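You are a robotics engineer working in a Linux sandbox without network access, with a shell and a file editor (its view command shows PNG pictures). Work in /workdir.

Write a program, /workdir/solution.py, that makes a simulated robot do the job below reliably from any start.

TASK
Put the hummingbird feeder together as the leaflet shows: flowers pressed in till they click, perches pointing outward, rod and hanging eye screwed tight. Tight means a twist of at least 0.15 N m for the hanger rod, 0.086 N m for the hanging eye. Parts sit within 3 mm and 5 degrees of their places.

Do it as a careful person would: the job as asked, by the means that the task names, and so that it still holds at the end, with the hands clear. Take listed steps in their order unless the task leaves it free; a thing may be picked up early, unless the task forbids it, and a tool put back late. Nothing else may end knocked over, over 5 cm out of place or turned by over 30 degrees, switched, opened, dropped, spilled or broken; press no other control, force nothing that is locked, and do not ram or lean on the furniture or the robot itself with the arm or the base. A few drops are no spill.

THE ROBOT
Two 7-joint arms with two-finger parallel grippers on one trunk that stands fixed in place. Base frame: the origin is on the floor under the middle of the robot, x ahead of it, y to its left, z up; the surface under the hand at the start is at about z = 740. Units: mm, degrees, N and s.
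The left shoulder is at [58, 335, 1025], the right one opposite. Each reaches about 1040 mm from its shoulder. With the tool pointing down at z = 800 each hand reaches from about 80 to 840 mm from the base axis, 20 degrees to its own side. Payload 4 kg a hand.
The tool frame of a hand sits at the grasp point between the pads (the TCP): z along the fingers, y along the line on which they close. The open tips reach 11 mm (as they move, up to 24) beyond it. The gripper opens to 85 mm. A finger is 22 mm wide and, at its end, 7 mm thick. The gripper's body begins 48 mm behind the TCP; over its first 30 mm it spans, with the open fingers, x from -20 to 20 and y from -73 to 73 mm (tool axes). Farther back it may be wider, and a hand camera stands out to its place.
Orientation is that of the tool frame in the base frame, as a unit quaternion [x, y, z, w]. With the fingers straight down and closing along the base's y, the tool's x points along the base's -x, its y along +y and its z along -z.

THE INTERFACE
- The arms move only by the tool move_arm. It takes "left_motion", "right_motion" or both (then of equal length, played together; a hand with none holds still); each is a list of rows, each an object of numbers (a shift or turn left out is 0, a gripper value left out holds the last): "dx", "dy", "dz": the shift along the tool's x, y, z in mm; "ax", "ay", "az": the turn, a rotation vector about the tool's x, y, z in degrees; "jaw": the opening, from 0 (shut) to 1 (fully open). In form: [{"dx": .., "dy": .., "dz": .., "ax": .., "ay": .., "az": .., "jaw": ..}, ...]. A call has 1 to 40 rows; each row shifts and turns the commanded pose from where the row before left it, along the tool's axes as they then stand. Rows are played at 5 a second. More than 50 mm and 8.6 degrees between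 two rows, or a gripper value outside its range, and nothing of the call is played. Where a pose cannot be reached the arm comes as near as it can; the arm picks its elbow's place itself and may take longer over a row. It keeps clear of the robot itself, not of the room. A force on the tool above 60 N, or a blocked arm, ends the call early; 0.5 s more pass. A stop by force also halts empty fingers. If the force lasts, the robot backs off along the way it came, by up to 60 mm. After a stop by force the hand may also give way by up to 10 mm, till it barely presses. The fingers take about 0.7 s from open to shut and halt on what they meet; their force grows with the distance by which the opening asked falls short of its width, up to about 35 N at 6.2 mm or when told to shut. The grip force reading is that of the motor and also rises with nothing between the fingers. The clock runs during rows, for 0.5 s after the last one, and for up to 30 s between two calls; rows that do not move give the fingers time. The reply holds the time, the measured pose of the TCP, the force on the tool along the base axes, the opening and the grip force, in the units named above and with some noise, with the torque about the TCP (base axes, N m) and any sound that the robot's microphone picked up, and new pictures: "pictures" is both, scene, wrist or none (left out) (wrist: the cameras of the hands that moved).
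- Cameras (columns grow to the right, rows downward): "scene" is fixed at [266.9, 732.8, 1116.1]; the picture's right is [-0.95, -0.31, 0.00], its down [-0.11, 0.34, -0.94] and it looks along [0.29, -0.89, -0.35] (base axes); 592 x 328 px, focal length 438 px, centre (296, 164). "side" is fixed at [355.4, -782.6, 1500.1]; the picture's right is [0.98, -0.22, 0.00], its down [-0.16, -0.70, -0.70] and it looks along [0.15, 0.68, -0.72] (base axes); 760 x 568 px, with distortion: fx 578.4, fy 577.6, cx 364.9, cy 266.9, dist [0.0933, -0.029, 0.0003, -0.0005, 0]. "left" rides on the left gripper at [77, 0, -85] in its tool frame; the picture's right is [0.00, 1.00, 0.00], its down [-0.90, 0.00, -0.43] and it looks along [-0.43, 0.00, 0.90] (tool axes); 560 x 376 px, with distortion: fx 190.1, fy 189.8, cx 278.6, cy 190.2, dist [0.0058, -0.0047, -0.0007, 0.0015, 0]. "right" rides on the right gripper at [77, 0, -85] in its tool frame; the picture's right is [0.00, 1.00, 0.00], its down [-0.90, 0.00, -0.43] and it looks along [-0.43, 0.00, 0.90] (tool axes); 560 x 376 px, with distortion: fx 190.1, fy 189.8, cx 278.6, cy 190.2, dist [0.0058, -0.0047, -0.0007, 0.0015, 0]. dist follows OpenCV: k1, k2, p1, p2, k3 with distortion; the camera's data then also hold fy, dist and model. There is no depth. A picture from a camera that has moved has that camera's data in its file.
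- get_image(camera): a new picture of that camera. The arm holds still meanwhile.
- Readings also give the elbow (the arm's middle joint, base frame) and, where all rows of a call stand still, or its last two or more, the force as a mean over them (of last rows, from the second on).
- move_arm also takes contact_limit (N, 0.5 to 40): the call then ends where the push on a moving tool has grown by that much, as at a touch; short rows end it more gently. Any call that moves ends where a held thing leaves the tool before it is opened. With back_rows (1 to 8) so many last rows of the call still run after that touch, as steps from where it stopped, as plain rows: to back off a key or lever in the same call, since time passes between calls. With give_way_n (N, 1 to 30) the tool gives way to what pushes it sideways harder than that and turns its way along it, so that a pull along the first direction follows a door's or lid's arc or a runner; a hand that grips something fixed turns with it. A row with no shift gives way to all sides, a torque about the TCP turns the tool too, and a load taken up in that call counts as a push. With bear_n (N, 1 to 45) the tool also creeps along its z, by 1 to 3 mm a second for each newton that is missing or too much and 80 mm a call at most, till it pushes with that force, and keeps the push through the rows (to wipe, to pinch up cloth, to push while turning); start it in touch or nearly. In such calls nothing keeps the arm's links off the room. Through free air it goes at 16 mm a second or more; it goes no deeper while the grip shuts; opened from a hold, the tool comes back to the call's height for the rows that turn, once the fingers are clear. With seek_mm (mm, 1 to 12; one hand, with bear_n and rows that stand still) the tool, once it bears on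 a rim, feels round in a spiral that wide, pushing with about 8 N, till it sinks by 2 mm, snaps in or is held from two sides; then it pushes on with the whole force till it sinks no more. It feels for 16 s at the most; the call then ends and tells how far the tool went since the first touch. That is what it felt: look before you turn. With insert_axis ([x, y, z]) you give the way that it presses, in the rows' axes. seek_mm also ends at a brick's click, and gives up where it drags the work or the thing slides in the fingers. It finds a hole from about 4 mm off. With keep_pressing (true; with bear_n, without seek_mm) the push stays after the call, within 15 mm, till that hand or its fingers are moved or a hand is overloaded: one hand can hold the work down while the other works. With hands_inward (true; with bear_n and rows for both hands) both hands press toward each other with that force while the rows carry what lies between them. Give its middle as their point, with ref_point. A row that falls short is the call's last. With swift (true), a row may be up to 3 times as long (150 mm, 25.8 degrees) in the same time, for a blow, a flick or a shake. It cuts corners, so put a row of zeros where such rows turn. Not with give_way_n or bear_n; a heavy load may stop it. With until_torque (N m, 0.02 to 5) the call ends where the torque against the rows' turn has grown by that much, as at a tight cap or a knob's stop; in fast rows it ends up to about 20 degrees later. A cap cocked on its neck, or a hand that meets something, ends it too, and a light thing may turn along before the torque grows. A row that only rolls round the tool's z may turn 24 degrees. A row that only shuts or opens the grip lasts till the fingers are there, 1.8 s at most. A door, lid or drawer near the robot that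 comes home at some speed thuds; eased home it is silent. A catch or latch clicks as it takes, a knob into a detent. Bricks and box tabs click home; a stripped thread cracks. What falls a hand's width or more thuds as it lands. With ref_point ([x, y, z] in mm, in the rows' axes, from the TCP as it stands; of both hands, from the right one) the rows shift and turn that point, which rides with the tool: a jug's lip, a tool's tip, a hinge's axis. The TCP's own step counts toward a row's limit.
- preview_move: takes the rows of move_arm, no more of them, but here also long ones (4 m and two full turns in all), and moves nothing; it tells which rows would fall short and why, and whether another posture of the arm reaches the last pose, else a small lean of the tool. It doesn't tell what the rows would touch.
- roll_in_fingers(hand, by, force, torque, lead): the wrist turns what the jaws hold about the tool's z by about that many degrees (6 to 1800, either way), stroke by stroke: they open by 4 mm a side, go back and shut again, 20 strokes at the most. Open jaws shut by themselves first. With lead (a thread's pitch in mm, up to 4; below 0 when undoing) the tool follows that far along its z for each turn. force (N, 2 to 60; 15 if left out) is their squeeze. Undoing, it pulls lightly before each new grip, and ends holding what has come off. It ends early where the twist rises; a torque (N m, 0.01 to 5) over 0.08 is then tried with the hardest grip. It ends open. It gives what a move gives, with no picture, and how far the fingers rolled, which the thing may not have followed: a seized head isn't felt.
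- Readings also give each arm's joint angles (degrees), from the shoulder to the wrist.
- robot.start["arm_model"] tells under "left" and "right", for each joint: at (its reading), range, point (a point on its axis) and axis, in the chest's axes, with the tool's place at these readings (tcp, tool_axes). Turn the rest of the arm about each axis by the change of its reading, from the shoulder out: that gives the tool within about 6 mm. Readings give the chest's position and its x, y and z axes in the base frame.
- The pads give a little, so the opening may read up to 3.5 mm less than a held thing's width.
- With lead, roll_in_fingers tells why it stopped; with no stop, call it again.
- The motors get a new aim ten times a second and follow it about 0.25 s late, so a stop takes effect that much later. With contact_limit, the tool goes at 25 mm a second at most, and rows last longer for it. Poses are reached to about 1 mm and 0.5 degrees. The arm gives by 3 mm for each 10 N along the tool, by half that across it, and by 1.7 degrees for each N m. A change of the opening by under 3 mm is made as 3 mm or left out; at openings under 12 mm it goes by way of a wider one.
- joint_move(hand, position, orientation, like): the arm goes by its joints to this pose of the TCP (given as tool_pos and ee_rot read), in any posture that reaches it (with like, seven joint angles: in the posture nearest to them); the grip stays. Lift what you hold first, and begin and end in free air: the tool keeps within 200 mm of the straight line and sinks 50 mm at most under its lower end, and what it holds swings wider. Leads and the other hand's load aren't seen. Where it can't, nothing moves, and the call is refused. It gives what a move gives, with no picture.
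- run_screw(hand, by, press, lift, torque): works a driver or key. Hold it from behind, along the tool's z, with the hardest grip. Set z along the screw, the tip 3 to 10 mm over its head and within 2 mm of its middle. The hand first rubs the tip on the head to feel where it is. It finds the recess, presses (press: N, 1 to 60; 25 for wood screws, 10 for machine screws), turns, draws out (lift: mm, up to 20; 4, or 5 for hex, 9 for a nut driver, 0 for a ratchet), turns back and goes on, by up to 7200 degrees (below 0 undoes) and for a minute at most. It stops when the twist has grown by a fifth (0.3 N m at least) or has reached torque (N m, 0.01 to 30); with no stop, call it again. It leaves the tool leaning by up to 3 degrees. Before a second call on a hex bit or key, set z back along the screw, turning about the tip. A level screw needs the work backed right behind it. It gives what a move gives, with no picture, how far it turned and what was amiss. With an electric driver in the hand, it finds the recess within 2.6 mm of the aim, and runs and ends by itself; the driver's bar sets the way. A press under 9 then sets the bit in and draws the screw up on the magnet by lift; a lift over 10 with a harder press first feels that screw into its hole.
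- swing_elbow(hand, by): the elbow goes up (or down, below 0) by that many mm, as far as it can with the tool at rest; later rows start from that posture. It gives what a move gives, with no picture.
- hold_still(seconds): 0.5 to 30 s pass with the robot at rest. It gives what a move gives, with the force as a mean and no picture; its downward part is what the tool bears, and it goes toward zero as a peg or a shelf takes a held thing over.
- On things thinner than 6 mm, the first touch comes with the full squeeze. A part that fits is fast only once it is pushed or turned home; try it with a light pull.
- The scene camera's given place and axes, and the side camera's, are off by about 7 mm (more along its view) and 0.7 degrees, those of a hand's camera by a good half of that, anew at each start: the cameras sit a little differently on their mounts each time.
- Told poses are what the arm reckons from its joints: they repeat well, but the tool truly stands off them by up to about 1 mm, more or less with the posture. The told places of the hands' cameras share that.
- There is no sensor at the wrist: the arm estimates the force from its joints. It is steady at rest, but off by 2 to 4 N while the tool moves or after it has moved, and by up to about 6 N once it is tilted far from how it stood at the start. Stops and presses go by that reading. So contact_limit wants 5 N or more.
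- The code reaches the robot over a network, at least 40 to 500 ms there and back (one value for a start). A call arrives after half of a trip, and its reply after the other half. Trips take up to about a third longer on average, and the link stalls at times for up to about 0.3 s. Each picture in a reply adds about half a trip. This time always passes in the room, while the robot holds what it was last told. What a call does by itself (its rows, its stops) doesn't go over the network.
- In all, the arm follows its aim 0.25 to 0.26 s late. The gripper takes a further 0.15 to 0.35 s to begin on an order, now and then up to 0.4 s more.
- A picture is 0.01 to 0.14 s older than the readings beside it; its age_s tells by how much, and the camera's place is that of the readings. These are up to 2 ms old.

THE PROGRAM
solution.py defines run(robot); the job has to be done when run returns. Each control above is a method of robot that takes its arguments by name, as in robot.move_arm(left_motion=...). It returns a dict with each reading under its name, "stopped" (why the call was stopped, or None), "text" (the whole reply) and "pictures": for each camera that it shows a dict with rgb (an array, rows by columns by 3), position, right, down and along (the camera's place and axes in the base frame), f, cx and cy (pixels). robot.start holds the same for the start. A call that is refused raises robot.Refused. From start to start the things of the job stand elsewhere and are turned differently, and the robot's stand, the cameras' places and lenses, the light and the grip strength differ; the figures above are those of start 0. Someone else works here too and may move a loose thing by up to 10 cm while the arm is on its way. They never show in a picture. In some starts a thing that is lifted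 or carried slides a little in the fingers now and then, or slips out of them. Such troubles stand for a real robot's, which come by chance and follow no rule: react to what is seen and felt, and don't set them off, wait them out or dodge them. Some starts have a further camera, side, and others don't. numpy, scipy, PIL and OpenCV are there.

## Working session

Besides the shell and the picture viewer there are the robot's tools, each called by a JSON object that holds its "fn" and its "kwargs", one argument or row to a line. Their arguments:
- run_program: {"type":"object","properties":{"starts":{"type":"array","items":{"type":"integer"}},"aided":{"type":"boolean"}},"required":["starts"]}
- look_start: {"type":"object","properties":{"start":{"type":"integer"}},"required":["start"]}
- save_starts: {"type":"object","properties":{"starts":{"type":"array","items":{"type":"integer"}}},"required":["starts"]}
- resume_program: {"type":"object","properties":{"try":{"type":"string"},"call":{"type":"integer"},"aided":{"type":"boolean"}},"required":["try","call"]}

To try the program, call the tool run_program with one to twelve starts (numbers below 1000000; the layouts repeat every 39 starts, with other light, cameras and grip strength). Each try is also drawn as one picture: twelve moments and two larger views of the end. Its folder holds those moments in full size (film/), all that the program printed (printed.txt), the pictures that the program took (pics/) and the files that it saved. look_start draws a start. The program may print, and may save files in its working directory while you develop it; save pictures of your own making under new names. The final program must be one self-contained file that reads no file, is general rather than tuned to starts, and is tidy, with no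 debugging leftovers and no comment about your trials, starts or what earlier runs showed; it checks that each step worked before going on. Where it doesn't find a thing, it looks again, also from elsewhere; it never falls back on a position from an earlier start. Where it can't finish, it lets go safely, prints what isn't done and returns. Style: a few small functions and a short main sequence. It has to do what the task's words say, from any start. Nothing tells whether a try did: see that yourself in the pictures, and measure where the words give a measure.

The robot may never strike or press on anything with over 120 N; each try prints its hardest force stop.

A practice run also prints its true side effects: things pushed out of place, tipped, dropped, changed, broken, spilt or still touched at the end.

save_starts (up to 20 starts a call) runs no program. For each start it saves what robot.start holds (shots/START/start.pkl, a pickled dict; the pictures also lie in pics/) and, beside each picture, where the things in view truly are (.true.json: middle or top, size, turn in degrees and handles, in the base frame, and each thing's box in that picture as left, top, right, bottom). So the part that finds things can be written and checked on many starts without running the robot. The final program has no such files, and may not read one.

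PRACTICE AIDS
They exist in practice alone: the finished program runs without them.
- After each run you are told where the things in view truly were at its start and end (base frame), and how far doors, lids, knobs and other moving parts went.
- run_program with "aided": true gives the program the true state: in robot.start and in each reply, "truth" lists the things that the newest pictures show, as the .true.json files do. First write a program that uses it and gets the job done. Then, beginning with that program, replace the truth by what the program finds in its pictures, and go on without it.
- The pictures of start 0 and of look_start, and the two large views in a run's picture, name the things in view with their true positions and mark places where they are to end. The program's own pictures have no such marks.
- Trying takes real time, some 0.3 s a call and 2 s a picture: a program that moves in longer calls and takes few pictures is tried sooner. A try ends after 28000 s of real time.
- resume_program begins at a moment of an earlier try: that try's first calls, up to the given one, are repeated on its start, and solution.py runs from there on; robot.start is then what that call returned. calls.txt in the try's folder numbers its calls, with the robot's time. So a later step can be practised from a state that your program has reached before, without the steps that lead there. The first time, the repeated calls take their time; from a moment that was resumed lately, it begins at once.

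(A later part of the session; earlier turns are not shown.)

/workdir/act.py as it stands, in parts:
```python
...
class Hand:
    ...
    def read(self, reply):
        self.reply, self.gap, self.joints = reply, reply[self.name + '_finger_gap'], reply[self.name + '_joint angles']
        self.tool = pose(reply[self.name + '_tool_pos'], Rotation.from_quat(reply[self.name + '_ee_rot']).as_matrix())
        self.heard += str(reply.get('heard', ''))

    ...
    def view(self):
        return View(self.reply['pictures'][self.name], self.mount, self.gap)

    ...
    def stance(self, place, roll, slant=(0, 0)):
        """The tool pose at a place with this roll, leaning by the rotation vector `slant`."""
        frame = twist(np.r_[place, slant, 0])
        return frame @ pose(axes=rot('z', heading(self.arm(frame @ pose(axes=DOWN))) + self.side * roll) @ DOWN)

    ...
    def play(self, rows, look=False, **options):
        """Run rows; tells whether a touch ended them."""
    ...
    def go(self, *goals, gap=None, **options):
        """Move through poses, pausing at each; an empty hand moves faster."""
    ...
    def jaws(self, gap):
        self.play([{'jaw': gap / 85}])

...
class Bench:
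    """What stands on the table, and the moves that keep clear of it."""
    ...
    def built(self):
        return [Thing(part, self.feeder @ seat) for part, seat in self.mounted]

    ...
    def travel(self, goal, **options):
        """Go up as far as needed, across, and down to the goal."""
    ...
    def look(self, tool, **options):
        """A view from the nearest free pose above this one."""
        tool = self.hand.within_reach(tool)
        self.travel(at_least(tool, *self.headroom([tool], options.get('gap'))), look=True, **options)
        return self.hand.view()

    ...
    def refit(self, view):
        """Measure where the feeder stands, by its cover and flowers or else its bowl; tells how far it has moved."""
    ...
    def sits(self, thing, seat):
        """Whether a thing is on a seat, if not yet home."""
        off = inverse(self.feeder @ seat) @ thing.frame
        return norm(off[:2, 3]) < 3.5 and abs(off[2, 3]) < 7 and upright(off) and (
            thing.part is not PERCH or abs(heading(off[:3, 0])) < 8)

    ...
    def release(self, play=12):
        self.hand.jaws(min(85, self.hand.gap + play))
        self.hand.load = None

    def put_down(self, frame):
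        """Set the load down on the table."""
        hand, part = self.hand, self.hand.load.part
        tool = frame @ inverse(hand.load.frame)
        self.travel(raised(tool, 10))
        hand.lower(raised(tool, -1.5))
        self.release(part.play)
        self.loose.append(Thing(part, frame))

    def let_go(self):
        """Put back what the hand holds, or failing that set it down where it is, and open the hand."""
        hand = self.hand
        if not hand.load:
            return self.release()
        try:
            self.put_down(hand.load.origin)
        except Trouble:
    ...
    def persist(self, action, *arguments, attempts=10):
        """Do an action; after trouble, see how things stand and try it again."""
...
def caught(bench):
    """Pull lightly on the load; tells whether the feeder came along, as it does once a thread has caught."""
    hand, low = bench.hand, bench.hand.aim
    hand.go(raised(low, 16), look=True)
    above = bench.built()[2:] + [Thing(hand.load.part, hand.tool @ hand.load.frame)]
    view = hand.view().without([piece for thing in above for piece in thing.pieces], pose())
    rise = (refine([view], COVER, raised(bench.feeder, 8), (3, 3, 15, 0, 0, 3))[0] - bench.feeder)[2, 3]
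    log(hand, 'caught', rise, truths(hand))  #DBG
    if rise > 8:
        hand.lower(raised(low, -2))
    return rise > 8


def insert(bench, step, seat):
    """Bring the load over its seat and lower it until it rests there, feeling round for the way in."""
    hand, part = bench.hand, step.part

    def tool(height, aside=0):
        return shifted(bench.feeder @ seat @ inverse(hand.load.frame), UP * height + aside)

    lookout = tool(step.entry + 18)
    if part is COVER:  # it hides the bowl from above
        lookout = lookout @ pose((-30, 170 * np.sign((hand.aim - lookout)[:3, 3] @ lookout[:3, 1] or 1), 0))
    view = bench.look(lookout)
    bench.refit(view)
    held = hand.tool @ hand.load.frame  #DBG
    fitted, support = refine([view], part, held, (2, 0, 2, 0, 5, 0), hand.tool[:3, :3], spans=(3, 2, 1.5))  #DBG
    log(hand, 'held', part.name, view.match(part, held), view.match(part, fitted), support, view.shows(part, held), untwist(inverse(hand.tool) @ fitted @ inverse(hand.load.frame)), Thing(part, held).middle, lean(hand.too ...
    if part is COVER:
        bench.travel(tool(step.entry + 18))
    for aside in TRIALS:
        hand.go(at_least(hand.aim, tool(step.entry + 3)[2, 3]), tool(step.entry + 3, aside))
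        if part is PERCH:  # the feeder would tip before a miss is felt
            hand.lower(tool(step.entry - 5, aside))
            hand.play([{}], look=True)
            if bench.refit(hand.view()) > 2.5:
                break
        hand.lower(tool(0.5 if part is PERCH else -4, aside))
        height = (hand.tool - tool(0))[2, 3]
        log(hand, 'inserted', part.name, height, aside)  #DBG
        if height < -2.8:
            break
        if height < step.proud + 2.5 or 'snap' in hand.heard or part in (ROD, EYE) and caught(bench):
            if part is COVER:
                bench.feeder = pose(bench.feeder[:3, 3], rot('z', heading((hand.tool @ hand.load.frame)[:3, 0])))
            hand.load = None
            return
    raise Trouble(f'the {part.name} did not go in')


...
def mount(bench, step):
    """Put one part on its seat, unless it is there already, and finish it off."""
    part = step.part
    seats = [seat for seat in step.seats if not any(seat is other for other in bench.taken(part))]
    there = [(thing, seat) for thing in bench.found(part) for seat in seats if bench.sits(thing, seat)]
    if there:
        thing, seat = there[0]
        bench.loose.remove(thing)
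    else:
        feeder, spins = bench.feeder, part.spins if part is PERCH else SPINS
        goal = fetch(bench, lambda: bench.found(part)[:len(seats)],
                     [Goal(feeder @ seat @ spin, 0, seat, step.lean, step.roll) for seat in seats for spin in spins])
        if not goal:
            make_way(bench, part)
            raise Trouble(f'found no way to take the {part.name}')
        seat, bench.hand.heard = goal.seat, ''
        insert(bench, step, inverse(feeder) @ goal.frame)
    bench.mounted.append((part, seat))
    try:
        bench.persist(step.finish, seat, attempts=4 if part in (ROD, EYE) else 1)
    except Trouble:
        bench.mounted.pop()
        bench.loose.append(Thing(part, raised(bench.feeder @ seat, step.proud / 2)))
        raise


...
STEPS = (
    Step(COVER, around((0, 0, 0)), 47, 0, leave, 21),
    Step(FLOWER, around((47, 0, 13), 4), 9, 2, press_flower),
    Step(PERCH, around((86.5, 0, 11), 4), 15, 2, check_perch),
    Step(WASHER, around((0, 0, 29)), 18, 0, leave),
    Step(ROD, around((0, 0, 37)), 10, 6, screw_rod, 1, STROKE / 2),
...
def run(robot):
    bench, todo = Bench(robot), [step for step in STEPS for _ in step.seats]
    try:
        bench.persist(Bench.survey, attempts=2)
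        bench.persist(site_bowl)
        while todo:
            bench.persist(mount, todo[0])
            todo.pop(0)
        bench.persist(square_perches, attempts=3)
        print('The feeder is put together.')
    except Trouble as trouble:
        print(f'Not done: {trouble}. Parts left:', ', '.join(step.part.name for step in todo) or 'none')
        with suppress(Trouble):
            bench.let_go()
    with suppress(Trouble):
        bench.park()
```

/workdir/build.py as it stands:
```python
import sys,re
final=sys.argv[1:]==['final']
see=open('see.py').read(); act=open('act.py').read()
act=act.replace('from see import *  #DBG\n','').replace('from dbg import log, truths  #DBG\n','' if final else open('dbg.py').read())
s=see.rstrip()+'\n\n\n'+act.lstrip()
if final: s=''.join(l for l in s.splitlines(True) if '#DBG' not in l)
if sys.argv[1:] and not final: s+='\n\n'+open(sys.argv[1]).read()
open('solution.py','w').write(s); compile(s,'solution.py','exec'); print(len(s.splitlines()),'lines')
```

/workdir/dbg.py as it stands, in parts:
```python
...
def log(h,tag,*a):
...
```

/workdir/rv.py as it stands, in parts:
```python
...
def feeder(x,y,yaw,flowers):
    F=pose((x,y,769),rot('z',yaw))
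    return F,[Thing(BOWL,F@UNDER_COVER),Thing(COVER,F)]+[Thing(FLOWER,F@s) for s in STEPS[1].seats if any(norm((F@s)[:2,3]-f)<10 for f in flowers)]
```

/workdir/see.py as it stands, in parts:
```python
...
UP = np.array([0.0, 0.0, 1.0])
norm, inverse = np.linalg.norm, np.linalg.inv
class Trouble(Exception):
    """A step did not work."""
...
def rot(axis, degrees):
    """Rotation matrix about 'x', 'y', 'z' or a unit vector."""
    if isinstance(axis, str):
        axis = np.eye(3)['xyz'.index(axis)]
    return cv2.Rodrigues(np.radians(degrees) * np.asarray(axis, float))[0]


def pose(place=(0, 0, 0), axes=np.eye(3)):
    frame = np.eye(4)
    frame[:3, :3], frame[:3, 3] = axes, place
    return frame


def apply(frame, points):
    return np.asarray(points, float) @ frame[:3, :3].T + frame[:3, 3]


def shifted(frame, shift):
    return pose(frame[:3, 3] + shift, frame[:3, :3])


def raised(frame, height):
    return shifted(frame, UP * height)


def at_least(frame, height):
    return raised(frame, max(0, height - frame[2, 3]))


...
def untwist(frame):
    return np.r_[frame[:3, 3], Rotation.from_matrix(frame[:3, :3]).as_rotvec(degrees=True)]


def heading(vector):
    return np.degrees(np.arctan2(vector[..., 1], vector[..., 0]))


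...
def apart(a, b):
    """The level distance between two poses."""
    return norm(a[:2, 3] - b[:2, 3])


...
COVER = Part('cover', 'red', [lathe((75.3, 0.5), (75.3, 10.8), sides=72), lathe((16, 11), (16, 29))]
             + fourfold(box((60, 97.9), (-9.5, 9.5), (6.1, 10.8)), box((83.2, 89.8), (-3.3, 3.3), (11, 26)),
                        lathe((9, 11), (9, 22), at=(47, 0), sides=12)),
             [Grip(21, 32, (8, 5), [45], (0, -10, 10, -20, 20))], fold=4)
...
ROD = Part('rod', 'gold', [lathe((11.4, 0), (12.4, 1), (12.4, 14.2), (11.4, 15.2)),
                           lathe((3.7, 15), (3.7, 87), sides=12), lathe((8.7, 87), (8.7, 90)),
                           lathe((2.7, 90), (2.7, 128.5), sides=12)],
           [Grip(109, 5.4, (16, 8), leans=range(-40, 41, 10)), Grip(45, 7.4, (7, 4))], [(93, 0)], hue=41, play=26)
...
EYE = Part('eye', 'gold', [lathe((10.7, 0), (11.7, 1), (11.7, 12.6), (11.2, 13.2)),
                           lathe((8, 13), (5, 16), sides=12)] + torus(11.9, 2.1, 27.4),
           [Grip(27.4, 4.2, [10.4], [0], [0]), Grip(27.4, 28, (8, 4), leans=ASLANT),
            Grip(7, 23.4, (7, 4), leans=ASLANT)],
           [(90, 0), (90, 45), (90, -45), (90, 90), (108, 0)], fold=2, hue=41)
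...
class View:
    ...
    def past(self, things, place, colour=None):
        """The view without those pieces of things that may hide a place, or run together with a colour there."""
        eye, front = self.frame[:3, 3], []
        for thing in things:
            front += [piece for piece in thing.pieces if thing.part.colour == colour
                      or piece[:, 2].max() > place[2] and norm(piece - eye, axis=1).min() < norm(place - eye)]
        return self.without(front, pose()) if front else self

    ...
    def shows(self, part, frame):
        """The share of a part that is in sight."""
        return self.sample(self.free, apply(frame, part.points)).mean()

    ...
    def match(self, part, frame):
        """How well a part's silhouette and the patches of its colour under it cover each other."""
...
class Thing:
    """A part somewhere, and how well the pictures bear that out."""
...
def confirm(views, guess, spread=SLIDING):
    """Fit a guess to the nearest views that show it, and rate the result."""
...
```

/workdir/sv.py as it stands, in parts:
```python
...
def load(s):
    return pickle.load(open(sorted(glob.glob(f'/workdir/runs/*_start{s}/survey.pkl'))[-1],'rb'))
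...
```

View /workdir/runs/040_start200/film.png

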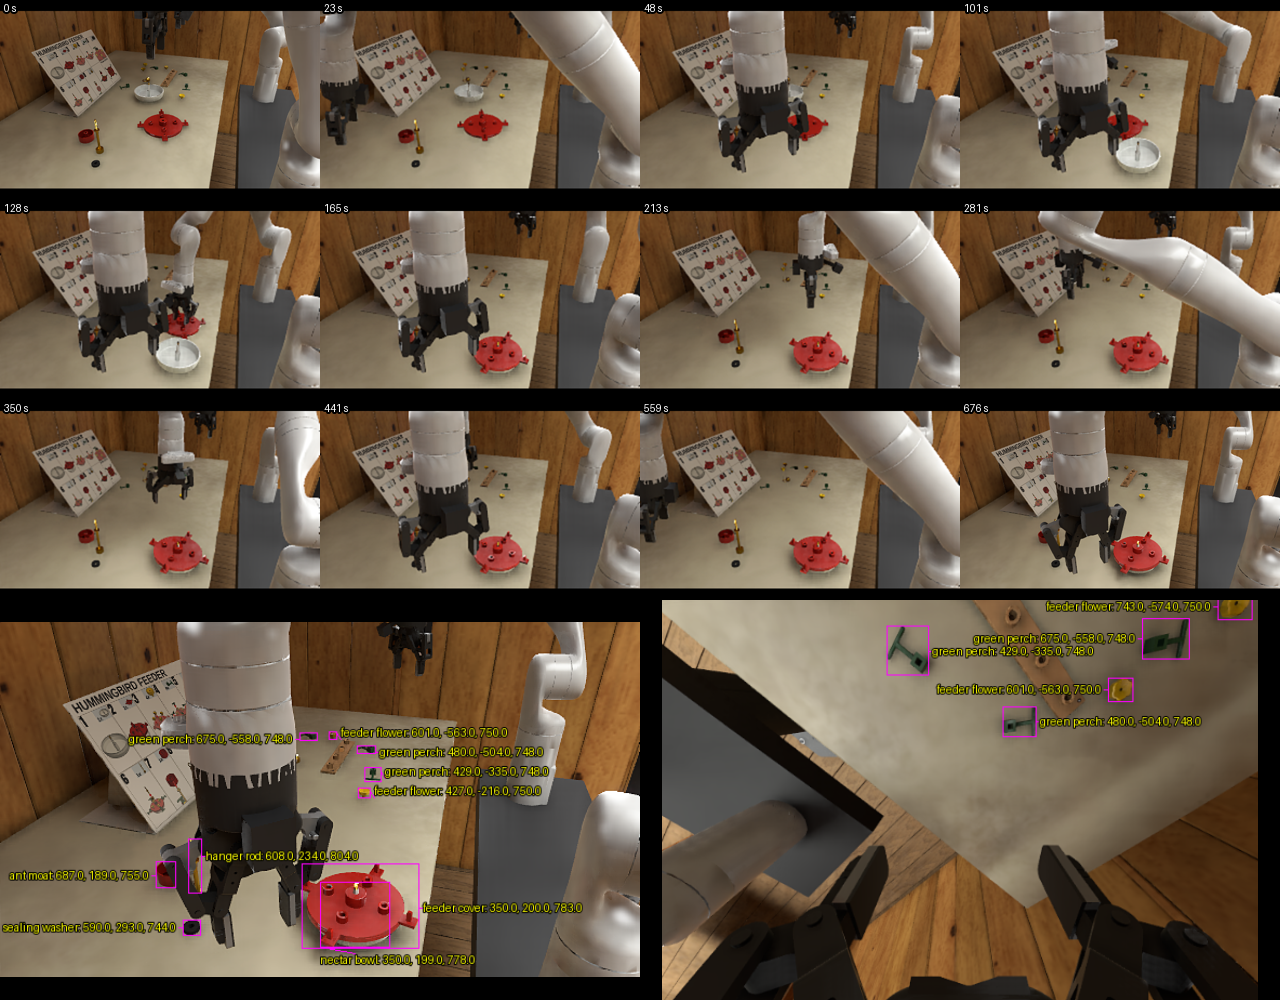

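```bash
cd /workdir && cat x5.py && python - <<'E'
s=open('act.py').read()
s=s.replace("or part in (ROD, EYE) and caught(bench):","or part is ROD and caught(bench):")
s=s.replace('''    """Pull lightly on the load; tells whether the feeder came along, as it does once a thread has caught."""''','''    """Pull lightly on the rod; tells whether the feeder came along, as it does once the thread has caught."""''')
s=s.replace("[Thing(hand.load.part, hand.tool @ hand.load.frame)]\n    view","[Thing(ROD, hand.tool @ hand.load.frame)]\n    view")
s=s.replace('''            if part is COVER:
                bench.feeder = pose(bench.feeder[:3, 3], rot('z', heading((hand.tool @ hand.load.frame)[:3, 0])))
            hand.load = None
            return
    raise Trouble(f'the {part.name} did not go in')
''','''            hand.load = None
            return
    raise Trouble(f'the {part.name} did not go in')


def landed(bench, step, seat):
    """Whether a part that has slipped out of the fingers fell straight onto its seat, seen from aside and above."""
    hand, guess = bench.hand, Thing(step.part, raised(bench.feeder @ seat, step.proud))
    if hand.load or apart(hand.tool, guess.frame) > 40:
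        return False
    above = hand.stance(apply(bench.feeder, UP * 260), 180)
    bench.release()
    hand.go(at_least(hand.aim, above[2, 3]))
    views = [bench.look(above @ pose((-30, aside * hand.side, 0)), gap=85) for aside in (-190, 0)]
    thing = confirm([view.past(bench.built(), guess.middle, step.part.colour) for view in views], guess)
    log(hand, 'landed', thing, untwist(inverse(guess.frame) @ thing.frame), [(view.past(bench.built(), guess.middle, step.part.colour).shows(step.part, guess.frame), view.past(bench.built(), guess.middle, step.part.colour).match(step.part, thing.frame)) for view in views])  #DBG
    return thing.score > 0.4 and bench.sits(thing, seat)
''')
s=s.replace('''        seat, bench.hand.heard = goal.seat, ''
        insert(bench, step, inverse(feeder) @ goal.frame)
''','''        seat, spun, bench.hand.heard = goal.seat, inverse(feeder) @ goal.frame, ''
        try:
            insert(bench, step, spun)
        except Trouble:
            if not landed(bench, step, spun):
                raise
        if part is COVER:
            bench.feeder = bench.feeder @ spun
''')
s=s.replace("bench.persist(square_perches, attempts=3)","bench.persist(square_perches, attempts=5)")
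open('act.py','w').write(s)
E
cat > x8.py <<'E'
_insert=insert; _S={}
def insert(bench, step, seat):
    hand=bench.hand
    if step.part in _S['drop']:
        off=_S['drop'].pop(step.part); a=_S['rng'].uniform(0,6.28)
        tool=shifted(bench.feeder @ seat @ inverse(hand.load.frame), UP*(step.entry+18))
        if step.part is not COVER: bench.refit(bench.look(tool))
        tool=shifted(bench.feeder @ seat @ inverse(hand.load.frame), (off*np.cos(a),off*np.sin(a),step.entry+18))
        bench.travel(tool); hand.jaws(hand.gap+12); hand.load=None; hand.goal=pose(); hand.play([{}]*4)
        print('DROP',step.part.name,off,[(t['centre'],t['tilt']) for t in bench.hand.robot.get_image(camera='scene').get('truth',[]) if step.part.name in t['name'] or 'bowl' in t['name']])
        raise Trouble('dropped')
    return _insert(bench, step, seat)
def run(robot):
    rng=_S['rng']=np.random.default_rng(int(abs(sum(robot.start['left_joint angles']))*10))
    _S['drop']={COVER:[0,0,8,20,35,50,70,90,115][rng.integers(9)]}
    bench=Bench(robot)
    try:
        bench.persist(Bench.survey, attempts=2); bench.persist(site_bowl)
        for step in STEPS[:2]: bench.persist(mount, step, attempts=4)
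        print('done')
    except Trouble as t: print('FAILED',t)
E
python build.py x8.py
```

```text
# practice only: drop carried parts now and then, to exercise the recovery
_play, _run = Hand.play, run
def play(self, rows, look=False, **options):
    if self.load and len(rows) > 7 and not {'contact_limit', 'bear_n'} & set(options) and _rng.random() < _P and _n[0] < 4:
        _n[0] += 1
        k = int(len(rows) * _rng.uniform(0.35, 0.85)); part = self.load.part.name
        rows = [dict(r) for r in rows[:min(k + 3, 40)]]; rows[min(k, len(rows) - 1)]['jaw'] = min(1, (self.gap + 14) / 85)
        self.load = None
        _play(self, rows, **options); _play(self, [{'jaw': 0}])
        log(self, 'DROPPED', part)
        raise Trouble('a part slipped out of the fingers')
    return _play(self, rows, look, **options)
Hand.play = play
_P, _n = 0.22, [0]
def run(robot):
    global _rng
    _rng = np.random.default_rng(int(abs(sum(robot.start['left_joint angles'])) * 10) + 1)
    _run(robot)
1595 lines
```

{"fn": "run_program", "kwargs": {
  "starts": [0,1,2,3,4,5,6,7,8,9,10,11],
  "aided": true
}}

```text
start 0: the program ran to its end; ended at 221 s after 84 calls; force stops 0; side effects: none; picture: runs/041_start0/film.png
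truly, at the start (base frame, mm): nectar bowl middle [642.0, 62.0, 778.0], turned 172.0 degrees; feeder cover middle [409.0, 178.0, 754.0], turned -106.0 degrees; green perch middle [637.0, -427.0, 748.0], turned -7.0 degrees; green perch middle [435.0, -112.0, 748.0], turned -52.0 degrees; green perch middle [310.0, -341.0, 748.0], turned -28.0 degrees; green perch middle [606.0, -284.0, 748.0], turned -50.0 degrees; sealing washer middle [501.0, -100.0, 744.0], turned -38.0 degrees; ant moat middle [574.0, 224.0, 755.0], turned 118.0 degrees; feeder flower middle [371.0, -199.0, 750.0], turned 118.0 degrees; feeder flower middle [434.0, -305.0, 750.0], turned -77.0 degrees; feeder flower middle [514.0, -490.0, 750.0], turned -163.0 degrees; feeder flower middle [717.0, -416.0, 750.0], turned 155.0 degrees; hanger rod middle [700.0, 270.0, 804.0], turned -89.0 degrees; hanging eye middle [599.0, -92.0, 752.0], turned -156.0 degrees
truly, at the end (base frame, mm): nectar bowl middle [603.0, 9.0, 778.0], turned 176.0 degrees; feeder cover middle [603.0, 10.0, 783.0], turned -145.0 degrees; green perch middle [637.0, -427.0, 748.0], turned -7.0 degrees; green perch middle [435.0, -112.0, 748.0], turned -52.0 degrees; green perch middle [310.0, -341.0, 748.0], turned -28.0 degrees; green perch middle [606.0, -284.0, 748.0], turned -50.0 degrees; sealing washer middle [501.0, -100.0, 744.0], turned -38.0 degrees; ant moat middle [574.0, 224.0, 755.0], turned 118.0 degrees; feeder flower middle [371.0, -199.0, 750.0], turned 118.0 degrees; feeder flower middle [434.0, -305.0, 750.0], turned -77.0 degrees; feeder flower middle [595.0, -36.0, 792.0], turned -124.0 degrees; feeder flower middle [717.0, -416.0, 750.0], turned 155.0 degrees; hanger rod middle [700.0, 270.0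, 804.0], turned -89.0 degrees; hanging eye middle [599.0, -92.0, 752.0], turned -156.0 degrees; feeder leaflet middle [899.0, -121.0, 873.0], turned -87.0 degrees
DROP cover 35 [([603.0, 10.0, 778.0], 0), ([649.0, 56.0, 790.0], 30)]
Trying again: dropped.
done

start 1: the program ran to its end; ended at 292 s after 95 calls; force stops 0; side effects: none; picture: runs/041_start1/film.png
truly, at the start (base frame, mm): nectar bowl middle [389.0, -171.0, 778.0], turned -128.0 degrees; feeder cover middle [515.0, 379.0, 754.0], turned 138.0 degrees; green perch middle [553.0, 105.0, 748.0], turned 169.0 degrees; green perch middle [552.0, -87.0, 748.0], turned -61.0 degrees; green perch middle [386.0, -326.0, 748.0], turned 107.0 degrees; green perch middle [705.0, -245.0, 748.0], turned 133.0 degrees; sealing washer middle [462.0, 149.0, 744.0], turned 165.0 degrees; ant moat middle [634.0, -54.0, 755.0], turned -109.0 degrees; feeder flower middle [583.0, -365.0, 750.0], turned -133.0 degrees; feeder flower middle [453.0, -551.0, 750.0], turned 35.0 degrees; feeder flower middle [643.0, -431.0, 750.0], turned -70.0 degrees; feeder flower middle [748.0, -503.0, 750.0], turned -121.0 degrees; hanger rod middle [606.0, 203.0, 804.0], turned -72.0 degrees; hanging eye middle [746.0, -79.0, 752.0], turned 123.0 degrees
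truly, at the end (base frame, mm): nectar bowl middle [400.0, -140.0, 778.0], turned -128.0 degrees; feeder cover middle [336.0, -148.0, 791.0], turned 70.0 degrees; green perch middle [553.0, 105.0, 748.0], turned 169.0 degrees; green perch middle [552.0, -87.0, 748.0], turned -61.0 degrees; green perch middle [386.0, -326.0, 748.0], turned 107.0 degrees; green perch middle [705.0, -245.0, 748.0], turned 133.0 degrees; sealing washer middle [462.0, 149.0, 744.0], turned 165.0 degrees; ant moat middle [634.0, -54.0, 755.0], turned -109.0 degrees; feeder flower middle [583.0, -365.0, 750.0], turned -133.0 degrees; feeder flower middle [453.0, -551.0, 750.0], turned 35.0 degrees; feeder flower middle [643.0, -431.0, 750.0], turned -70.0 degrees; feeder flower middle [748.0, -503.0, 750.0], turned -121.0 degrees; hanger rod middle [606.0, 203.0, 804.0], turned -72.0 degrees; hanging eye middle [746.0, -79.0, 752.0], turned 123.0 degrees
DROP cover 50 [([400.0, -140.0, 778.0], 0), ([339.0, -162.0, 791.0], 31)]
Trying again: dropped.
Trying again: the feeder is not where it stood.
Trying again: the fingers met something beside the feeder.
FAILED the feeder is not where it stood

start 2: the program ran to its end; ended at 186 s after 65 calls; force stops 0; side effects: none; picture: runs/041_start2/film.png
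truly, at the start (base frame, mm): nectar bowl middle [633.0, 68.0, 778.0], turned -89.0 degrees; feeder cover middle [489.0, 252.0, 754.0], turned -16.0 degrees; green perch middle [496.0, 4.0, 748.0], turned 166.0 degrees; green perch middle [583.0, -419.0, 748.0], turned -92.0 degrees; green perch middle [421.0, -480.0, 748.0], turned 173.0 degrees; green perch middle [582.0, -305.0, 748.0], turned 88.0 degrees; sealing washer middle [496.0, 420.0, 744.0], turned 87.0 degrees; ant moat middle [564.0, 515.0, 755.0], turned -111.0 degrees; feeder flower middle [355.0, -116.0, 750.0], turned -19.0 degrees; feeder flower middle [464.0, -96.0, 750.0], turned -14.0 degrees; feeder flower middle [667.0, -279.0, 750.0], turned -1.0 degrees; feeder flower middle [620.0, -208.0, 750.0], turned -136.0 degrees; hanger rod middle [720.0, 235.0, 804.0], turned -83.0 degrees; hanging eye middle [564.0, -69.0, 752.0], turned -164.0 degrees; feeder leaflet middle [886.0, -48.0, 873.0], turned -89.0 degrees
truly, at the end (base frame, mm): nectar bowl middle [362.0, 111.0, 778.0], turned -99.0 degrees; feeder cover middle [362.0, 111.0, 783.0], turned -33.0 degrees; green perch middle [505.0, -12.0, 748.0], turned 171.0 degrees; green perch middle [583.0, -419.0, 748.0], turned -92.0 degrees; green perch middle [421.0, -480.0, 748.0], turned 173.0 degrees; green perch middle [582.0, -305.0, 748.0], turned 88.0 degrees; sealing washer middle [496.0, 420.0, 744.0], turned 87.0 degrees; ant moat middle [564.0, 515.0, 755.0], turned -111.0 degrees; feeder flower middle [372.0, 65.0, 792.0], turned -10.0 degrees; feeder flower middle [464.0, -96.0, 750.0], turned -14.0 degrees; feeder flower middle [667.0, -279.0, 750.0], turned -1.0 degrees; feeder flower middle [620.0, -208.0, 750.0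], turned -136.0 degrees; hanger rod middle [720.0, 235.0, 804.0], turned -83.0 degrees; hanging eye middle [564.0, -69.0, 752.0], turned -164.0 degrees
DROP cover 115 [([360.0, 110.0, 778.0], 0), ([473.0, 62.0, 774.0], 15)]
Trying again: dropped.
done

start 3: the program ran to its end; ended at 162 s after 63 calls; force stops 0; side effects: none; picture: runs/041_start3/film.png
truly, at the start (base frame, mm): nectar bowl middle [634.0, -50.0, 778.0], turned 142.0 degrees; feeder cover middle [338.0, 49.0, 754.0], turned 119.0 degrees; green perch middle [482.0, -116.0, 748.0], turned 89.0 degrees; green perch middle [702.0, -199.0, 748.0], turned -113.0 degrees; green perch middle [503.0, -626.0, 748.0], turned 7.0 degrees; green perch middle [567.0, -311.0, 748.0], turned -45.0 degrees; sealing washer middle [719.0, 301.0, 744.0], turned -126.0 degrees; ant moat middle [623.0, 239.0, 755.0], turned -17.0 degrees; feeder flower middle [343.0, -301.0, 750.0], turned -95.0 degrees; feeder flower middle [690.0, -267.0, 750.0], turned -146.0 degrees; feeder flower middle [694.0, -567.0, 750.0], turned 122.0 degrees; feeder flower middle [610.0, -442.0, 750.0], turned -2.0 degrees; hanger rod middle [719.0, 144.0, 804.0], turned -86.0 degrees; hanging eye middle [779.0, -416.0, 752.0], turned 102.0 degrees
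truly, at the end (base frame, mm): nectar bowl middle [531.0, 50.0, 778.0], turned 153.0 degrees; feeder cover middle [531.0, 50.0, 783.0], turned 156.0 degrees; green perch middle [482.0, -116.0, 748.0], turned 89.0 degrees; green perch middle [702.0, -199.0, 748.0], turned -113.0 degrees; green perch middle [503.0, -626.0, 748.0], turned 7.0 degrees; green perch middle [567.0, -311.0, 748.0], turned -45.0 degrees; sealing washer middle [719.0, 301.0, 744.0], turned -126.0 degrees; ant moat middle [623.0, 239.0, 755.0], turned -17.0 degrees; feeder flower middle [343.0, -301.0, 750.0], turned -95.0 degrees; feeder flower middle [575.0, 67.0, 792.0], turned -101.0 degrees; feeder flower middle [694.0, -567.0, 750.0], turned 122.0 degrees; feeder flower middle [610.0, -442.0, 750.0], turned -2.0 degrees; hanger rod middle [719.0, 144.0, 804.0], turned -86.0 degrees; hanging eye middle [779.0, -416.0, 752.0], turned 102.0 degrees; feeder leaflet middle [875.0, -5.0, 873.0], turned -89.0 degrees
DROP cover 115 [([530.0, 50.0, 778.0], 0), ([418.0, 99.0, 774.0], 15)]
Trying again: dropped.
done

start 4: the program ran to its end; ended at 150 s after 56 calls; force stops 0; side effects: none; picture: runs/041_start4/film.png
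truly, at the start (base frame, mm): nectar bowl middle [627.0, -139.0, 778.0], turned -91.0 degrees; feeder cover middle [691.0, 90.0, 754.0], turned 131.0 degrees; green perch middle [456.0, -227.0, 748.0], turned -25.0 degrees; green perch middle [668.0, -260.0, 748.0], turned -159.0 degrees; green perch middle [771.0, -503.0, 748.0], turned 0.0 degrees; green perch middle [454.0, -580.0, 748.0], turned -106.0 degrees; sealing washer middle [478.0, 201.0, 744.0], turned 68.0 degrees; ant moat middle [522.0, 86.0, 755.0], turned -132.0 degrees; feeder flower middle [589.0, -273.0, 750.0], turned 62.0 degrees; feeder flower middle [762.0, -202.0, 750.0], turned -122.0 degrees; feeder flower middle [453.0, -502.0, 750.0], turned -46.0 degrees; feeder flower middle [708.0, -405.0, 750.0], turned -70.0 degrees; hanger rod middle [719.0, 254.0, 804.0], turned -109.0 degrees; hanging eye middle [771.0, -130.0, 752.0], turned 135.0 degrees
truly, at the end (base frame, mm): nectar bowl middle [461.0, -71.0, 778.0], turned -80.0 degrees; feeder cover middle [462.0, -71.0, 783.0], turned 105.0 degrees; green perch middle [456.0, -227.0, 748.0], turned -25.0 degrees; green perch middle [668.0, -260.0, 748.0], turned -159.0 degrees; green perch middle [771.0, -503.0, 748.0], turned 0.0 degrees; green perch middle [454.0, -580.0, 748.0], turned -106.0 degrees; sealing washer middle [478.0, 201.0, 744.0], turned 68.0 degrees; ant moat middle [522.0, 86.0, 755.0], turned -132.0 degrees; feeder flower middle [589.0, -273.0, 750.0], turned 62.0 degrees; feeder flower middle [762.0, -202.0, 750.0], turned -122.0 degrees; feeder flower middle [421.0, -47.0, 792.0], turned 20.0 degrees; feeder flower middle [708.0, -405.0, 750.0], turned -70.0 degrees; hanger rod middle [719.0, 254.0,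 804.0], turned -109.0 degrees; hanging eye middle [771.0, -130.0, 752.0], turned 135.0 degrees
DROP cover 0 [([461.0, -71.0, 778.0], 0), ([461.0, -71.0, 783.0], 0)]
done

start 5: the program ran to its end; ended at 374 s after 120 calls; force stops 0; side effects: hf cover on the floor; picture: runs/041_start5/film.png
truly, at the start (base frame, mm): nectar bowl middle [581.0, -185.0, 778.0], turned -109.0 degrees; feeder cover middle [447.0, 32.0, 754.0], turned 156.0 degrees; green perch middle [480.0, -504.0, 748.0], turned -36.0 degrees; green perch middle [429.0, -335.0, 748.0], turned 99.0 degrees; green perch middle [738.0, -249.0, 748.0], turned 37.0 degrees; green perch middle [675.0, -558.0, 748.0], turned -33.0 degrees; sealing washer middle [590.0, 293.0, 744.0], turned -57.0 degrees; ant moat middle [687.0, 189.0, 755.0], turned 136.0 degrees; feeder flower middle [726.0, -494.0, 750.0], turned -177.0 degrees; feeder flower middle [427.0, -216.0, 750.0], turned -82.0 degrees; feeder flower middle [601.0, -563.0, 750.0], turned -39.0 degrees; feeder flower middle [743.0, -574.0, 750.0], turned -76.0 degrees; hanger rod middle [608.0, 234.0, 804.0], turned -126.0 degrees; hanging eye middle [656.0, -343.0, 752.0], turned 147.0 degrees
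truly, at the end (base frame, mm): nectar bowl middle [511.0, 69.0, 778.0], turned -88.0 degrees; feeder cover middle [181.0, 236.0, 41.0], turned -178.0 degrees; green perch middle [480.0, -504.0, 748.0], turned -36.0 degrees; green perch middle [429.0, -335.0, 748.0], turned 99.0 degrees; green perch middle [738.0, -249.0, 748.0], turned 37.0 degrees; green perch middle [675.0, -558.0, 748.0], turned -33.0 degrees; sealing washer middle [590.0, 293.0, 744.0], turned -57.0 degrees; ant moat middle [687.0, 189.0, 755.0], turned 136.0 degrees; feeder flower middle [726.0, -494.0, 750.0], turned -177.0 degrees; feeder flower middle [427.0, -216.0, 750.0], turned -82.0 degrees; feeder flower middle [601.0, -563.0, 750.0], turned -39.0 degrees; feeder flower middle [743.0, -574.0, 750.0], turned -76.0 degrees; hanger rod middle [608.0, 234.0, 804.0], turned -126.0 degrees; hanging eye middle [656.0, -343.0, 752.0], turned 147.0 degrees
DROP cover 70 [([351.0, 199.0, 778.0], 0), ([180.0, 234.0, 41.0], 19)]
Trying again: dropped.
Trying again: found no way to take the cover.
Trying again: found no way to take the cover.
FAILED found no way to take the cover

start 6: the program ran to its end; ended at 278 s after 100 calls; force stops 0; side effects: hf cover is still touched; picture: runs/041_start6/film.png
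truly, at the start (base frame, mm): nectar bowl middle [587.0, 29.0, 778.0], turned -96.0 degrees; feeder cover middle [376.0, 114.0, 754.0], turned 144.0 degrees; green perch middle [650.0, 193.0, 748.0], turned 103.0 degrees; green perch middle [573.0, -150.0, 748.0], turned 142.0 degrees; green perch middle [395.0, -88.0, 748.0], turned -114.0 degrees; green perch middle [538.0, -469.0, 748.0], turned -160.0 degrees; sealing washer middle [380.0, 288.0, 744.0], turned -162.0 degrees; ant moat middle [464.0, 334.0, 755.0], turned -46.0 degrees; feeder flower middle [747.0, 23.0, 750.0], turned -130.0 degrees; feeder flower middle [476.0, -264.0, 758.0], turned -168.0 degrees; feeder flower middle [663.0, -121.0, 750.0], turned 78.0 degrees; feeder flower middle [384.0, -390.0, 750.0], turned 37.0 degrees; hanger rod middle [669.0, 309.0, 804.0], turned -112.0 degrees; hanging eye middle [746.0, -261.0, 752.0], turned 54.0 degrees; feeder leaflet middle [907.0, -27.0, 873.0], turned -85.0 degrees
truly, at the end (base frame, mm): nectar bowl middle [551.0, 20.0, 778.0], turned -104.0 degrees; feeder cover middle [605.0, -15.0, 790.0], turned 137.0 degrees; green perch middle [650.0, 193.0, 748.0], turned 103.0 degrees; green perch middle [573.0, -150.0, 748.0], turned 142.0 degrees; green perch middle [395.0, -88.0, 748.0], turned -114.0 degrees; green perch middle [538.0, -469.0, 748.0], turned -160.0 degrees; sealing washer middle [380.0, 288.0, 744.0], turned -162.0 degrees; ant moat middle [464.0, 334.0, 755.0], turned -46.0 degrees; feeder flower middle [747.0, 23.0, 750.0], turned -130.0 degrees; feeder flower middle [476.0, -264.0, 758.0], turned -168.0 degrees; feeder flower middle [663.0, -121.0, 750.0], turned 78.0 degrees; feeder flower middle [384.0, -390.0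, 750.0], turned 37.0 degrees; hanger rod middle [669.0, 309.0, 804.0], turned -112.0 degrees; hanging eye middle [746.0, -261.0, 752.0], turned 54.0 degrees; feeder leaflet middle [907.0, -27.0, 873.0], turned -85.0 degrees
DROP cover 20 [([551.0, 20.0, 778.0], 0), ([605.0, -16.0, 790.0], 30)]
Trying again: dropped.
Trying again: the feeder is not where it stood.
Trying again: the feeder is not where it stood.
FAILED the fingers met something beside the feeder

start 7: the program ran to its end; ended at 325 s after 101 calls; force stops 0; side effects: none; picture: runs/041_start7/film.png
truly, at the start (base frame, mm): nectar bowl middle [703.0, 53.0, 778.0], turned -71.0 degrees; feeder cover middle [501.0, 185.0, 754.0], turned 94.0 degrees; green perch middle [433.0, 20.0, 748.0], turned 175.0 degrees; green perch middle [691.0, -143.0, 748.0], turned 120.0 degrees; green perch middle [621.0, -325.0, 748.0], turned 121.0 degrees; green perch middle [713.0, -225.0, 748.0], turned 48.0 degrees; sealing washer middle [655.0, 223.0, 744.0], turned -115.0 degrees; ant moat middle [532.0, 419.0, 755.0], turned -143.0 degrees; feeder flower middle [588.0, -397.0, 750.0], turned -162.0 degrees; feeder flower middle [707.0, -330.0, 750.0], turned -1.0 degrees; feeder flower middle [352.0, -111.0, 750.0], turned -44.0 degrees; feeder flower middle [483.0, -274.0, 750.0], turned -162.0 degrees; hanger rod middle [642.0, 303.0, 804.0], turned -73.0 degrees; hanging eye middle [622.0, -81.0, 752.0], turned 176.0 degrees
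truly, at the end (base frame, mm): nectar bowl middle [560.0, 19.0, 778.0], turned -83.0 degrees; feeder cover middle [597.0, 72.0, 790.0], turned 79.0 degrees; green perch middle [433.0, 20.0, 748.0], turned 175.0 degrees; green perch middle [691.0, -143.0, 748.0], turned 120.0 degrees; green perch middle [621.0, -325.0, 748.0], turned 121.0 degrees; green perch middle [713.0, -225.0, 748.0], turned 48.0 degrees; sealing washer middle [655.0, 223.0, 744.0], turned -115.0 degrees; ant moat middle [532.0, 419.0, 755.0], turned -143.0 degrees; feeder flower middle [588.0, -397.0, 750.0], turned -162.0 degrees; feeder flower middle [707.0, -330.0, 750.0], turned -1.0 degrees; feeder flower middle [352.0, -111.0, 750.0], turned -44.0 degrees; feeder flower middle [483.0, -274.0, 750.0], turned -162.0 degrees; hanger rod middle [642.0, 303.0, 804.0], turned -73.0 degrees; hanging eye middle [622.0, -81.0, 752.0], turned 176.0 degrees; feeder leaflet middle [953.0, -18.0, 873.0], turned -94.0 degrees
DROP cover 20 [([560.0, 19.0, 778.0], 0), ([599.0, 71.0, 790.0], 30)]
Trying again: dropped.
Trying again: the fingers met something beside the feeder.
Trying again: the fingers met something beside the feeder.
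FAILED the feeder is not where it stood

start 8: the program ran to its end; ended at 173 s after 64 calls; force stops 0; side effects: hf flower2 is still touched; picture: runs/041_start8/film.png
truly, at the start (base frame, mm): nectar bowl middle [534.0, -82.0, 778.0], turned 125.0 degrees; feeder cover middle [806.0, 162.0, 754.0], turned -69.0 degrees; green perch middle [760.0, -357.0, 748.0], turned 176.0 degrees; green perch middle [879.0, -50.0, 748.0], turned -168.0 degrees; green perch middle [750.0, -212.0, 748.0], turned -145.0 degrees; green perch middle [741.0, -428.0, 748.0], turned 173.0 degrees; sealing washer middle [665.0, 66.0, 744.0], turned 48.0 degrees; ant moat middle [625.0, 148.0, 755.0], turned -103.0 degrees; feeder flower middle [699.0, -120.0, 750.0], turned 106.0 degrees; feeder flower middle [425.0, -399.0, 750.0], turned 135.0 degrees; feeder flower middle [677.0, 11.0, 750.0], turned -107.0 degrees; feeder flower middle [879.0, -353.0, 750.0], turned 74.0 degrees; hanger rod middle [722.0, 356.0, 804.0], turned -74.0 degrees; hanging eye middle [728.0, -298.0, 752.0], turned -99.0 degrees
truly, at the end (base frame, mm): nectar bowl middle [531.0, -48.0, 778.0], turned 125.0 degrees; feeder cover middle [531.0, -47.0, 783.0], turned -108.0 degrees; green perch middle [760.0, -357.0, 748.0], turned 176.0 degrees; green perch middle [879.0, -50.0, 748.0], turned -168.0 degrees; green perch middle [750.0, -212.0, 748.0], turned -145.0 degrees; green perch middle [741.0, -428.0, 748.0], turned 173.0 degrees; sealing washer middle [665.0, 68.0, 744.0], turned 48.0 degrees; ant moat middle [625.0, 148.0, 755.0], turned -103.0 degrees; feeder flower middle [699.0, -120.0, 750.0], turned 106.0 degrees; feeder flower middle [425.0, -399.0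, 750.0], turned 135.0 degrees; feeder flower middle [552.0, -89.0, 792.0], turned -130.0 degrees; feeder flower middle [879.0, -353.0, 750.0], turned 74.0 degrees; hanger rod middle [722.0, 356.0, 804.0], turned -74.0 degrees; hanging eye middle [728.0, -298.0, 752.0], turned -99.0 degrees
DROP cover 90 [([530.0, -50.0, 778.0], 0), ([586.0, 27.0, 779.0], 13)]
Trying again: dropped.
done

start 9: the program ran to its end; ended at 296 s after 101 calls; force stops 0; side effects: none; picture: runs/041_start9/film.png
truly, at the start (base frame, mm): nectar bowl middle [415.0, 68.0, 778.0], turned 29.0 degrees; feeder cover middle [613.0, 243.0, 754.0], turned 88.0 degrees; green perch middle [690.0, 8.0, 748.0], turned 8.0 degrees; green perch middle [619.0, -331.0, 748.0], turned 97.0 degrees; green perch middle [371.0, -166.0, 748.0], turned -136.0 degrees; green perch middle [740.0, -358.0, 748.0], turned 95.0 degrees; sealing washer middle [453.0, 304.0, 744.0], turned 163.0 degrees; ant moat middle [354.0, 288.0, 755.0], turned -84.0 degrees; feeder flower middle [496.0, -443.0, 750.0], turned -66.0 degrees; feeder flower middle [726.0, -72.0, 750.0], turned -175.0 degrees; feeder flower middle [388.0, -361.0, 750.0], turned 26.0 degrees; feeder flower middle [741.0, -145.0, 750.0], turned 17.0 degrees; hanger rod middle [669.0, 380.0, 804.0], turned -63.0 degrees; hanging eye middle [559.0, 37.0, 752.0], turned 47.0 degrees
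truly, at the end (base frame, mm): nectar bowl middle [400.0, 80.0, 778.0], turned 30.0 degrees; feeder cover middle [385.0, 18.0, 790.0], turned 60.0 degrees; green perch middle [690.0, 8.0, 748.0], turned 8.0 degrees; green perch middle [619.0, -331.0, 748.0], turned 97.0 degrees; green perch middle [371.0, -166.0, 748.0], turned -136.0 degrees; green perch middle [740.0, -358.0, 748.0], turned 95.0 degrees; sealing washer middle [453.0, 304.0, 744.0], turned 163.0 degrees; ant moat middle [354.0, 288.0, 755.0], turned -84.0 degrees; feeder flower middle [496.0, -443.0, 750.0], turned -66.0 degrees; feeder flower middle [726.0, -72.0, 750.0], turned -175.0 degrees; feeder flower middle [388.0, -361.0, 750.0], turned 26.0 degrees; feeder flower middle [741.0, -145.0, 750.0], turned 17.0 degrees; hanger rod middle [669.0, 380.0, 804.0], turned -63.0 degrees; hanging eye middle [559.0, 37.0, 752.0], turned 47.0 degrees
DROP cover 35 [([400.0, 80.0, 778.0], 0), ([385.0, 18.0, 790.0], 30)]
Trying again: dropped.
Trying again: the feeder is not where it stood.
Trying again: the feeder is not where it stood.
FAILED the feeder is not where it stood

start 10: the program ran to its end; ended at 305 s after 103 calls; force stops 0; side effects: hf cover is still touched; picture: runs/041_start10/film.png
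truly, at the start (base frame, mm): nectar bowl middle [511.0, -29.0, 778.0], turned 87.0 degrees; feeder cover middle [566.0, 250.0, 754.0], turned -65.0 degrees; green perch middle [760.0, 96.0, 748.0], turned 146.0 degrees; green perch middle [451.0, -343.0, 748.0], turned 90.0 degrees; green perch middle [651.0, -309.0, 748.0], turned 83.0 degrees; green perch middle [485.0, -428.0, 748.0], turned -137.0 degrees; sealing washer middle [562.0, 78.0, 744.0], turned 118.0 degrees; ant moat middle [754.0, 439.0, 755.0], turned -52.0 degrees; feeder flower middle [481.0, -149.0, 750.0], turned 168.0 degrees; feeder flower middle [622.0, -108.0, 750.0], turned -119.0 degrees; feeder flower middle [723.0, -447.0, 750.0], turned -44.0 degrees; feeder flower middle [722.0, -75.0, 750.0], turned 72.0 degrees; hanger rod middle [826.0, 315.0, 804.0], turned -64.0 degrees; hanging eye middle [677.0, 107.0, 752.0], turned 62.0 degrees
truly, at the end (base frame, mm): nectar bowl middle [431.0, -1.0, 778.0], turned 89.0 degrees; feeder cover middle [459.0, -63.0, 819.0], turned -114.0 degrees; green perch middle [760.0, 96.0, 748.0], turned 146.0 degrees; green perch middle [451.0, -343.0, 748.0], turned 90.0 degrees; green perch middle [651.0, -309.0, 748.0], turned 83.0 degrees; green perch middle [485.0, -428.0, 748.0], turned -137.0 degrees; sealing washer middle [562.0, 78.0, 744.0], turned 118.0 degrees; ant moat middle [754.0, 439.0, 755.0], turned -52.0 degrees; feeder flower middle [497.0, -188.0, 749.0], turned -14.0 degrees; feeder flower middle [622.0, -108.0, 750.0], turned -119.0 degrees; feeder flower middle [723.0, -447.0, 750.0], turned -44.0 degrees; feeder flower middle [722.0, -75.0, 750.0], turned 72.0 degrees; hanger rod middle [826.0, 315.0, 804.0], turned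 -64.0 degrees; hanging eye middle [677.0, 107.0, 752.0], turned 62.0 degrees
DROP cover 8 [([430.0, -1.0, 778.0], 0), ([457.0, -60.0, 793.0], 27)]
Trying again: dropped.
Trying again: the fingers met something beside the feeder.
Trying again: the fingers met something beside the feeder.
FAILED the fingers met something beside the feeder

start 11: the program ran to its end; ended at 332 s after 96 calls; force stops 0; side effects: none; picture: runs/041_start11/film.png
truly, at the start (base frame, mm): nectar bowl middle [591.0, -42.0, 778.0], turned -175.0 degrees; feeder cover middle [641.0, 173.0, 754.0], turned 178.0 degrees; green perch middle [308.0, -323.0, 748.0], turned -179.0 degrees; green perch middle [781.0, -251.0, 748.0], turned -174.0 degrees; green perch middle [762.0, -318.0, 748.0], turned 175.0 degrees; green perch middle [456.0, -42.0, 748.0], turned -63.0 degrees; sealing washer middle [489.0, 373.0, 744.0], turned -36.0 degrees; ant moat middle [404.0, 128.0, 755.0], turned 26.0 degrees; feeder flower middle [691.0, -301.0, 750.0], turned -148.0 degrees; feeder flower middle [701.0, -75.0, 750.0], turned 167.0 degrees; feeder flower middle [474.0, -115.0, 750.0], turned -51.0 degrees; feeder flower middle [606.0, -443.0, 750.0], turned -53.0 degrees; hanger rod middle [702.0, 335.0, 804.0], turned -79.0 degrees; hanging eye middle [559.0, -305.0, 752.0], turned -101.0 degrees
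truly, at the end (base frame, mm): nectar bowl middle [341.0, -180.0, 778.0], turned 164.0 degrees; feeder cover middle [332.0, -116.0, 791.0], turned 126.0 degrees; green perch middle [308.0, -323.0, 748.0], turned -179.0 degrees; green perch middle [781.0, -251.0, 748.0], turned -174.0 degrees; green perch middle [762.0, -318.0, 748.0], turned 175.0 degrees; green perch middle [456.0, -42.0, 748.0], turned -63.0 degrees; sealing washer middle [489.0, 373.0, 744.0], turned -36.0 degrees; ant moat middle [404.0, 128.0, 755.0], turned 26.0 degrees; feeder flower middle [691.0, -301.0, 750.0], turned -148.0 degrees; feeder flower middle [701.0, -75.0, 750.0], turned 167.0 degrees; feeder flower middle [474.0, -115.0, 750.0], turned -51.0 degrees; feeder flower middle [606.0, -443.0, 750.0], turned -53.0 degrees; hanger rod middle [702.0, 335.0, 804.0], turned -79.0 degrees; hanging eye middle [559.0, -305.0, 752.0], turned -101.0 degrees
DROP cover 20 [([341.0, -180.0, 778.0], 0), ([334.0, -116.0, 791.0], 31)]
Trying again: dropped.
Trying again: the feeder is not where it stood.
Trying again: the feeder is not where it stood.
FAILED the feeder is not where it stood
```

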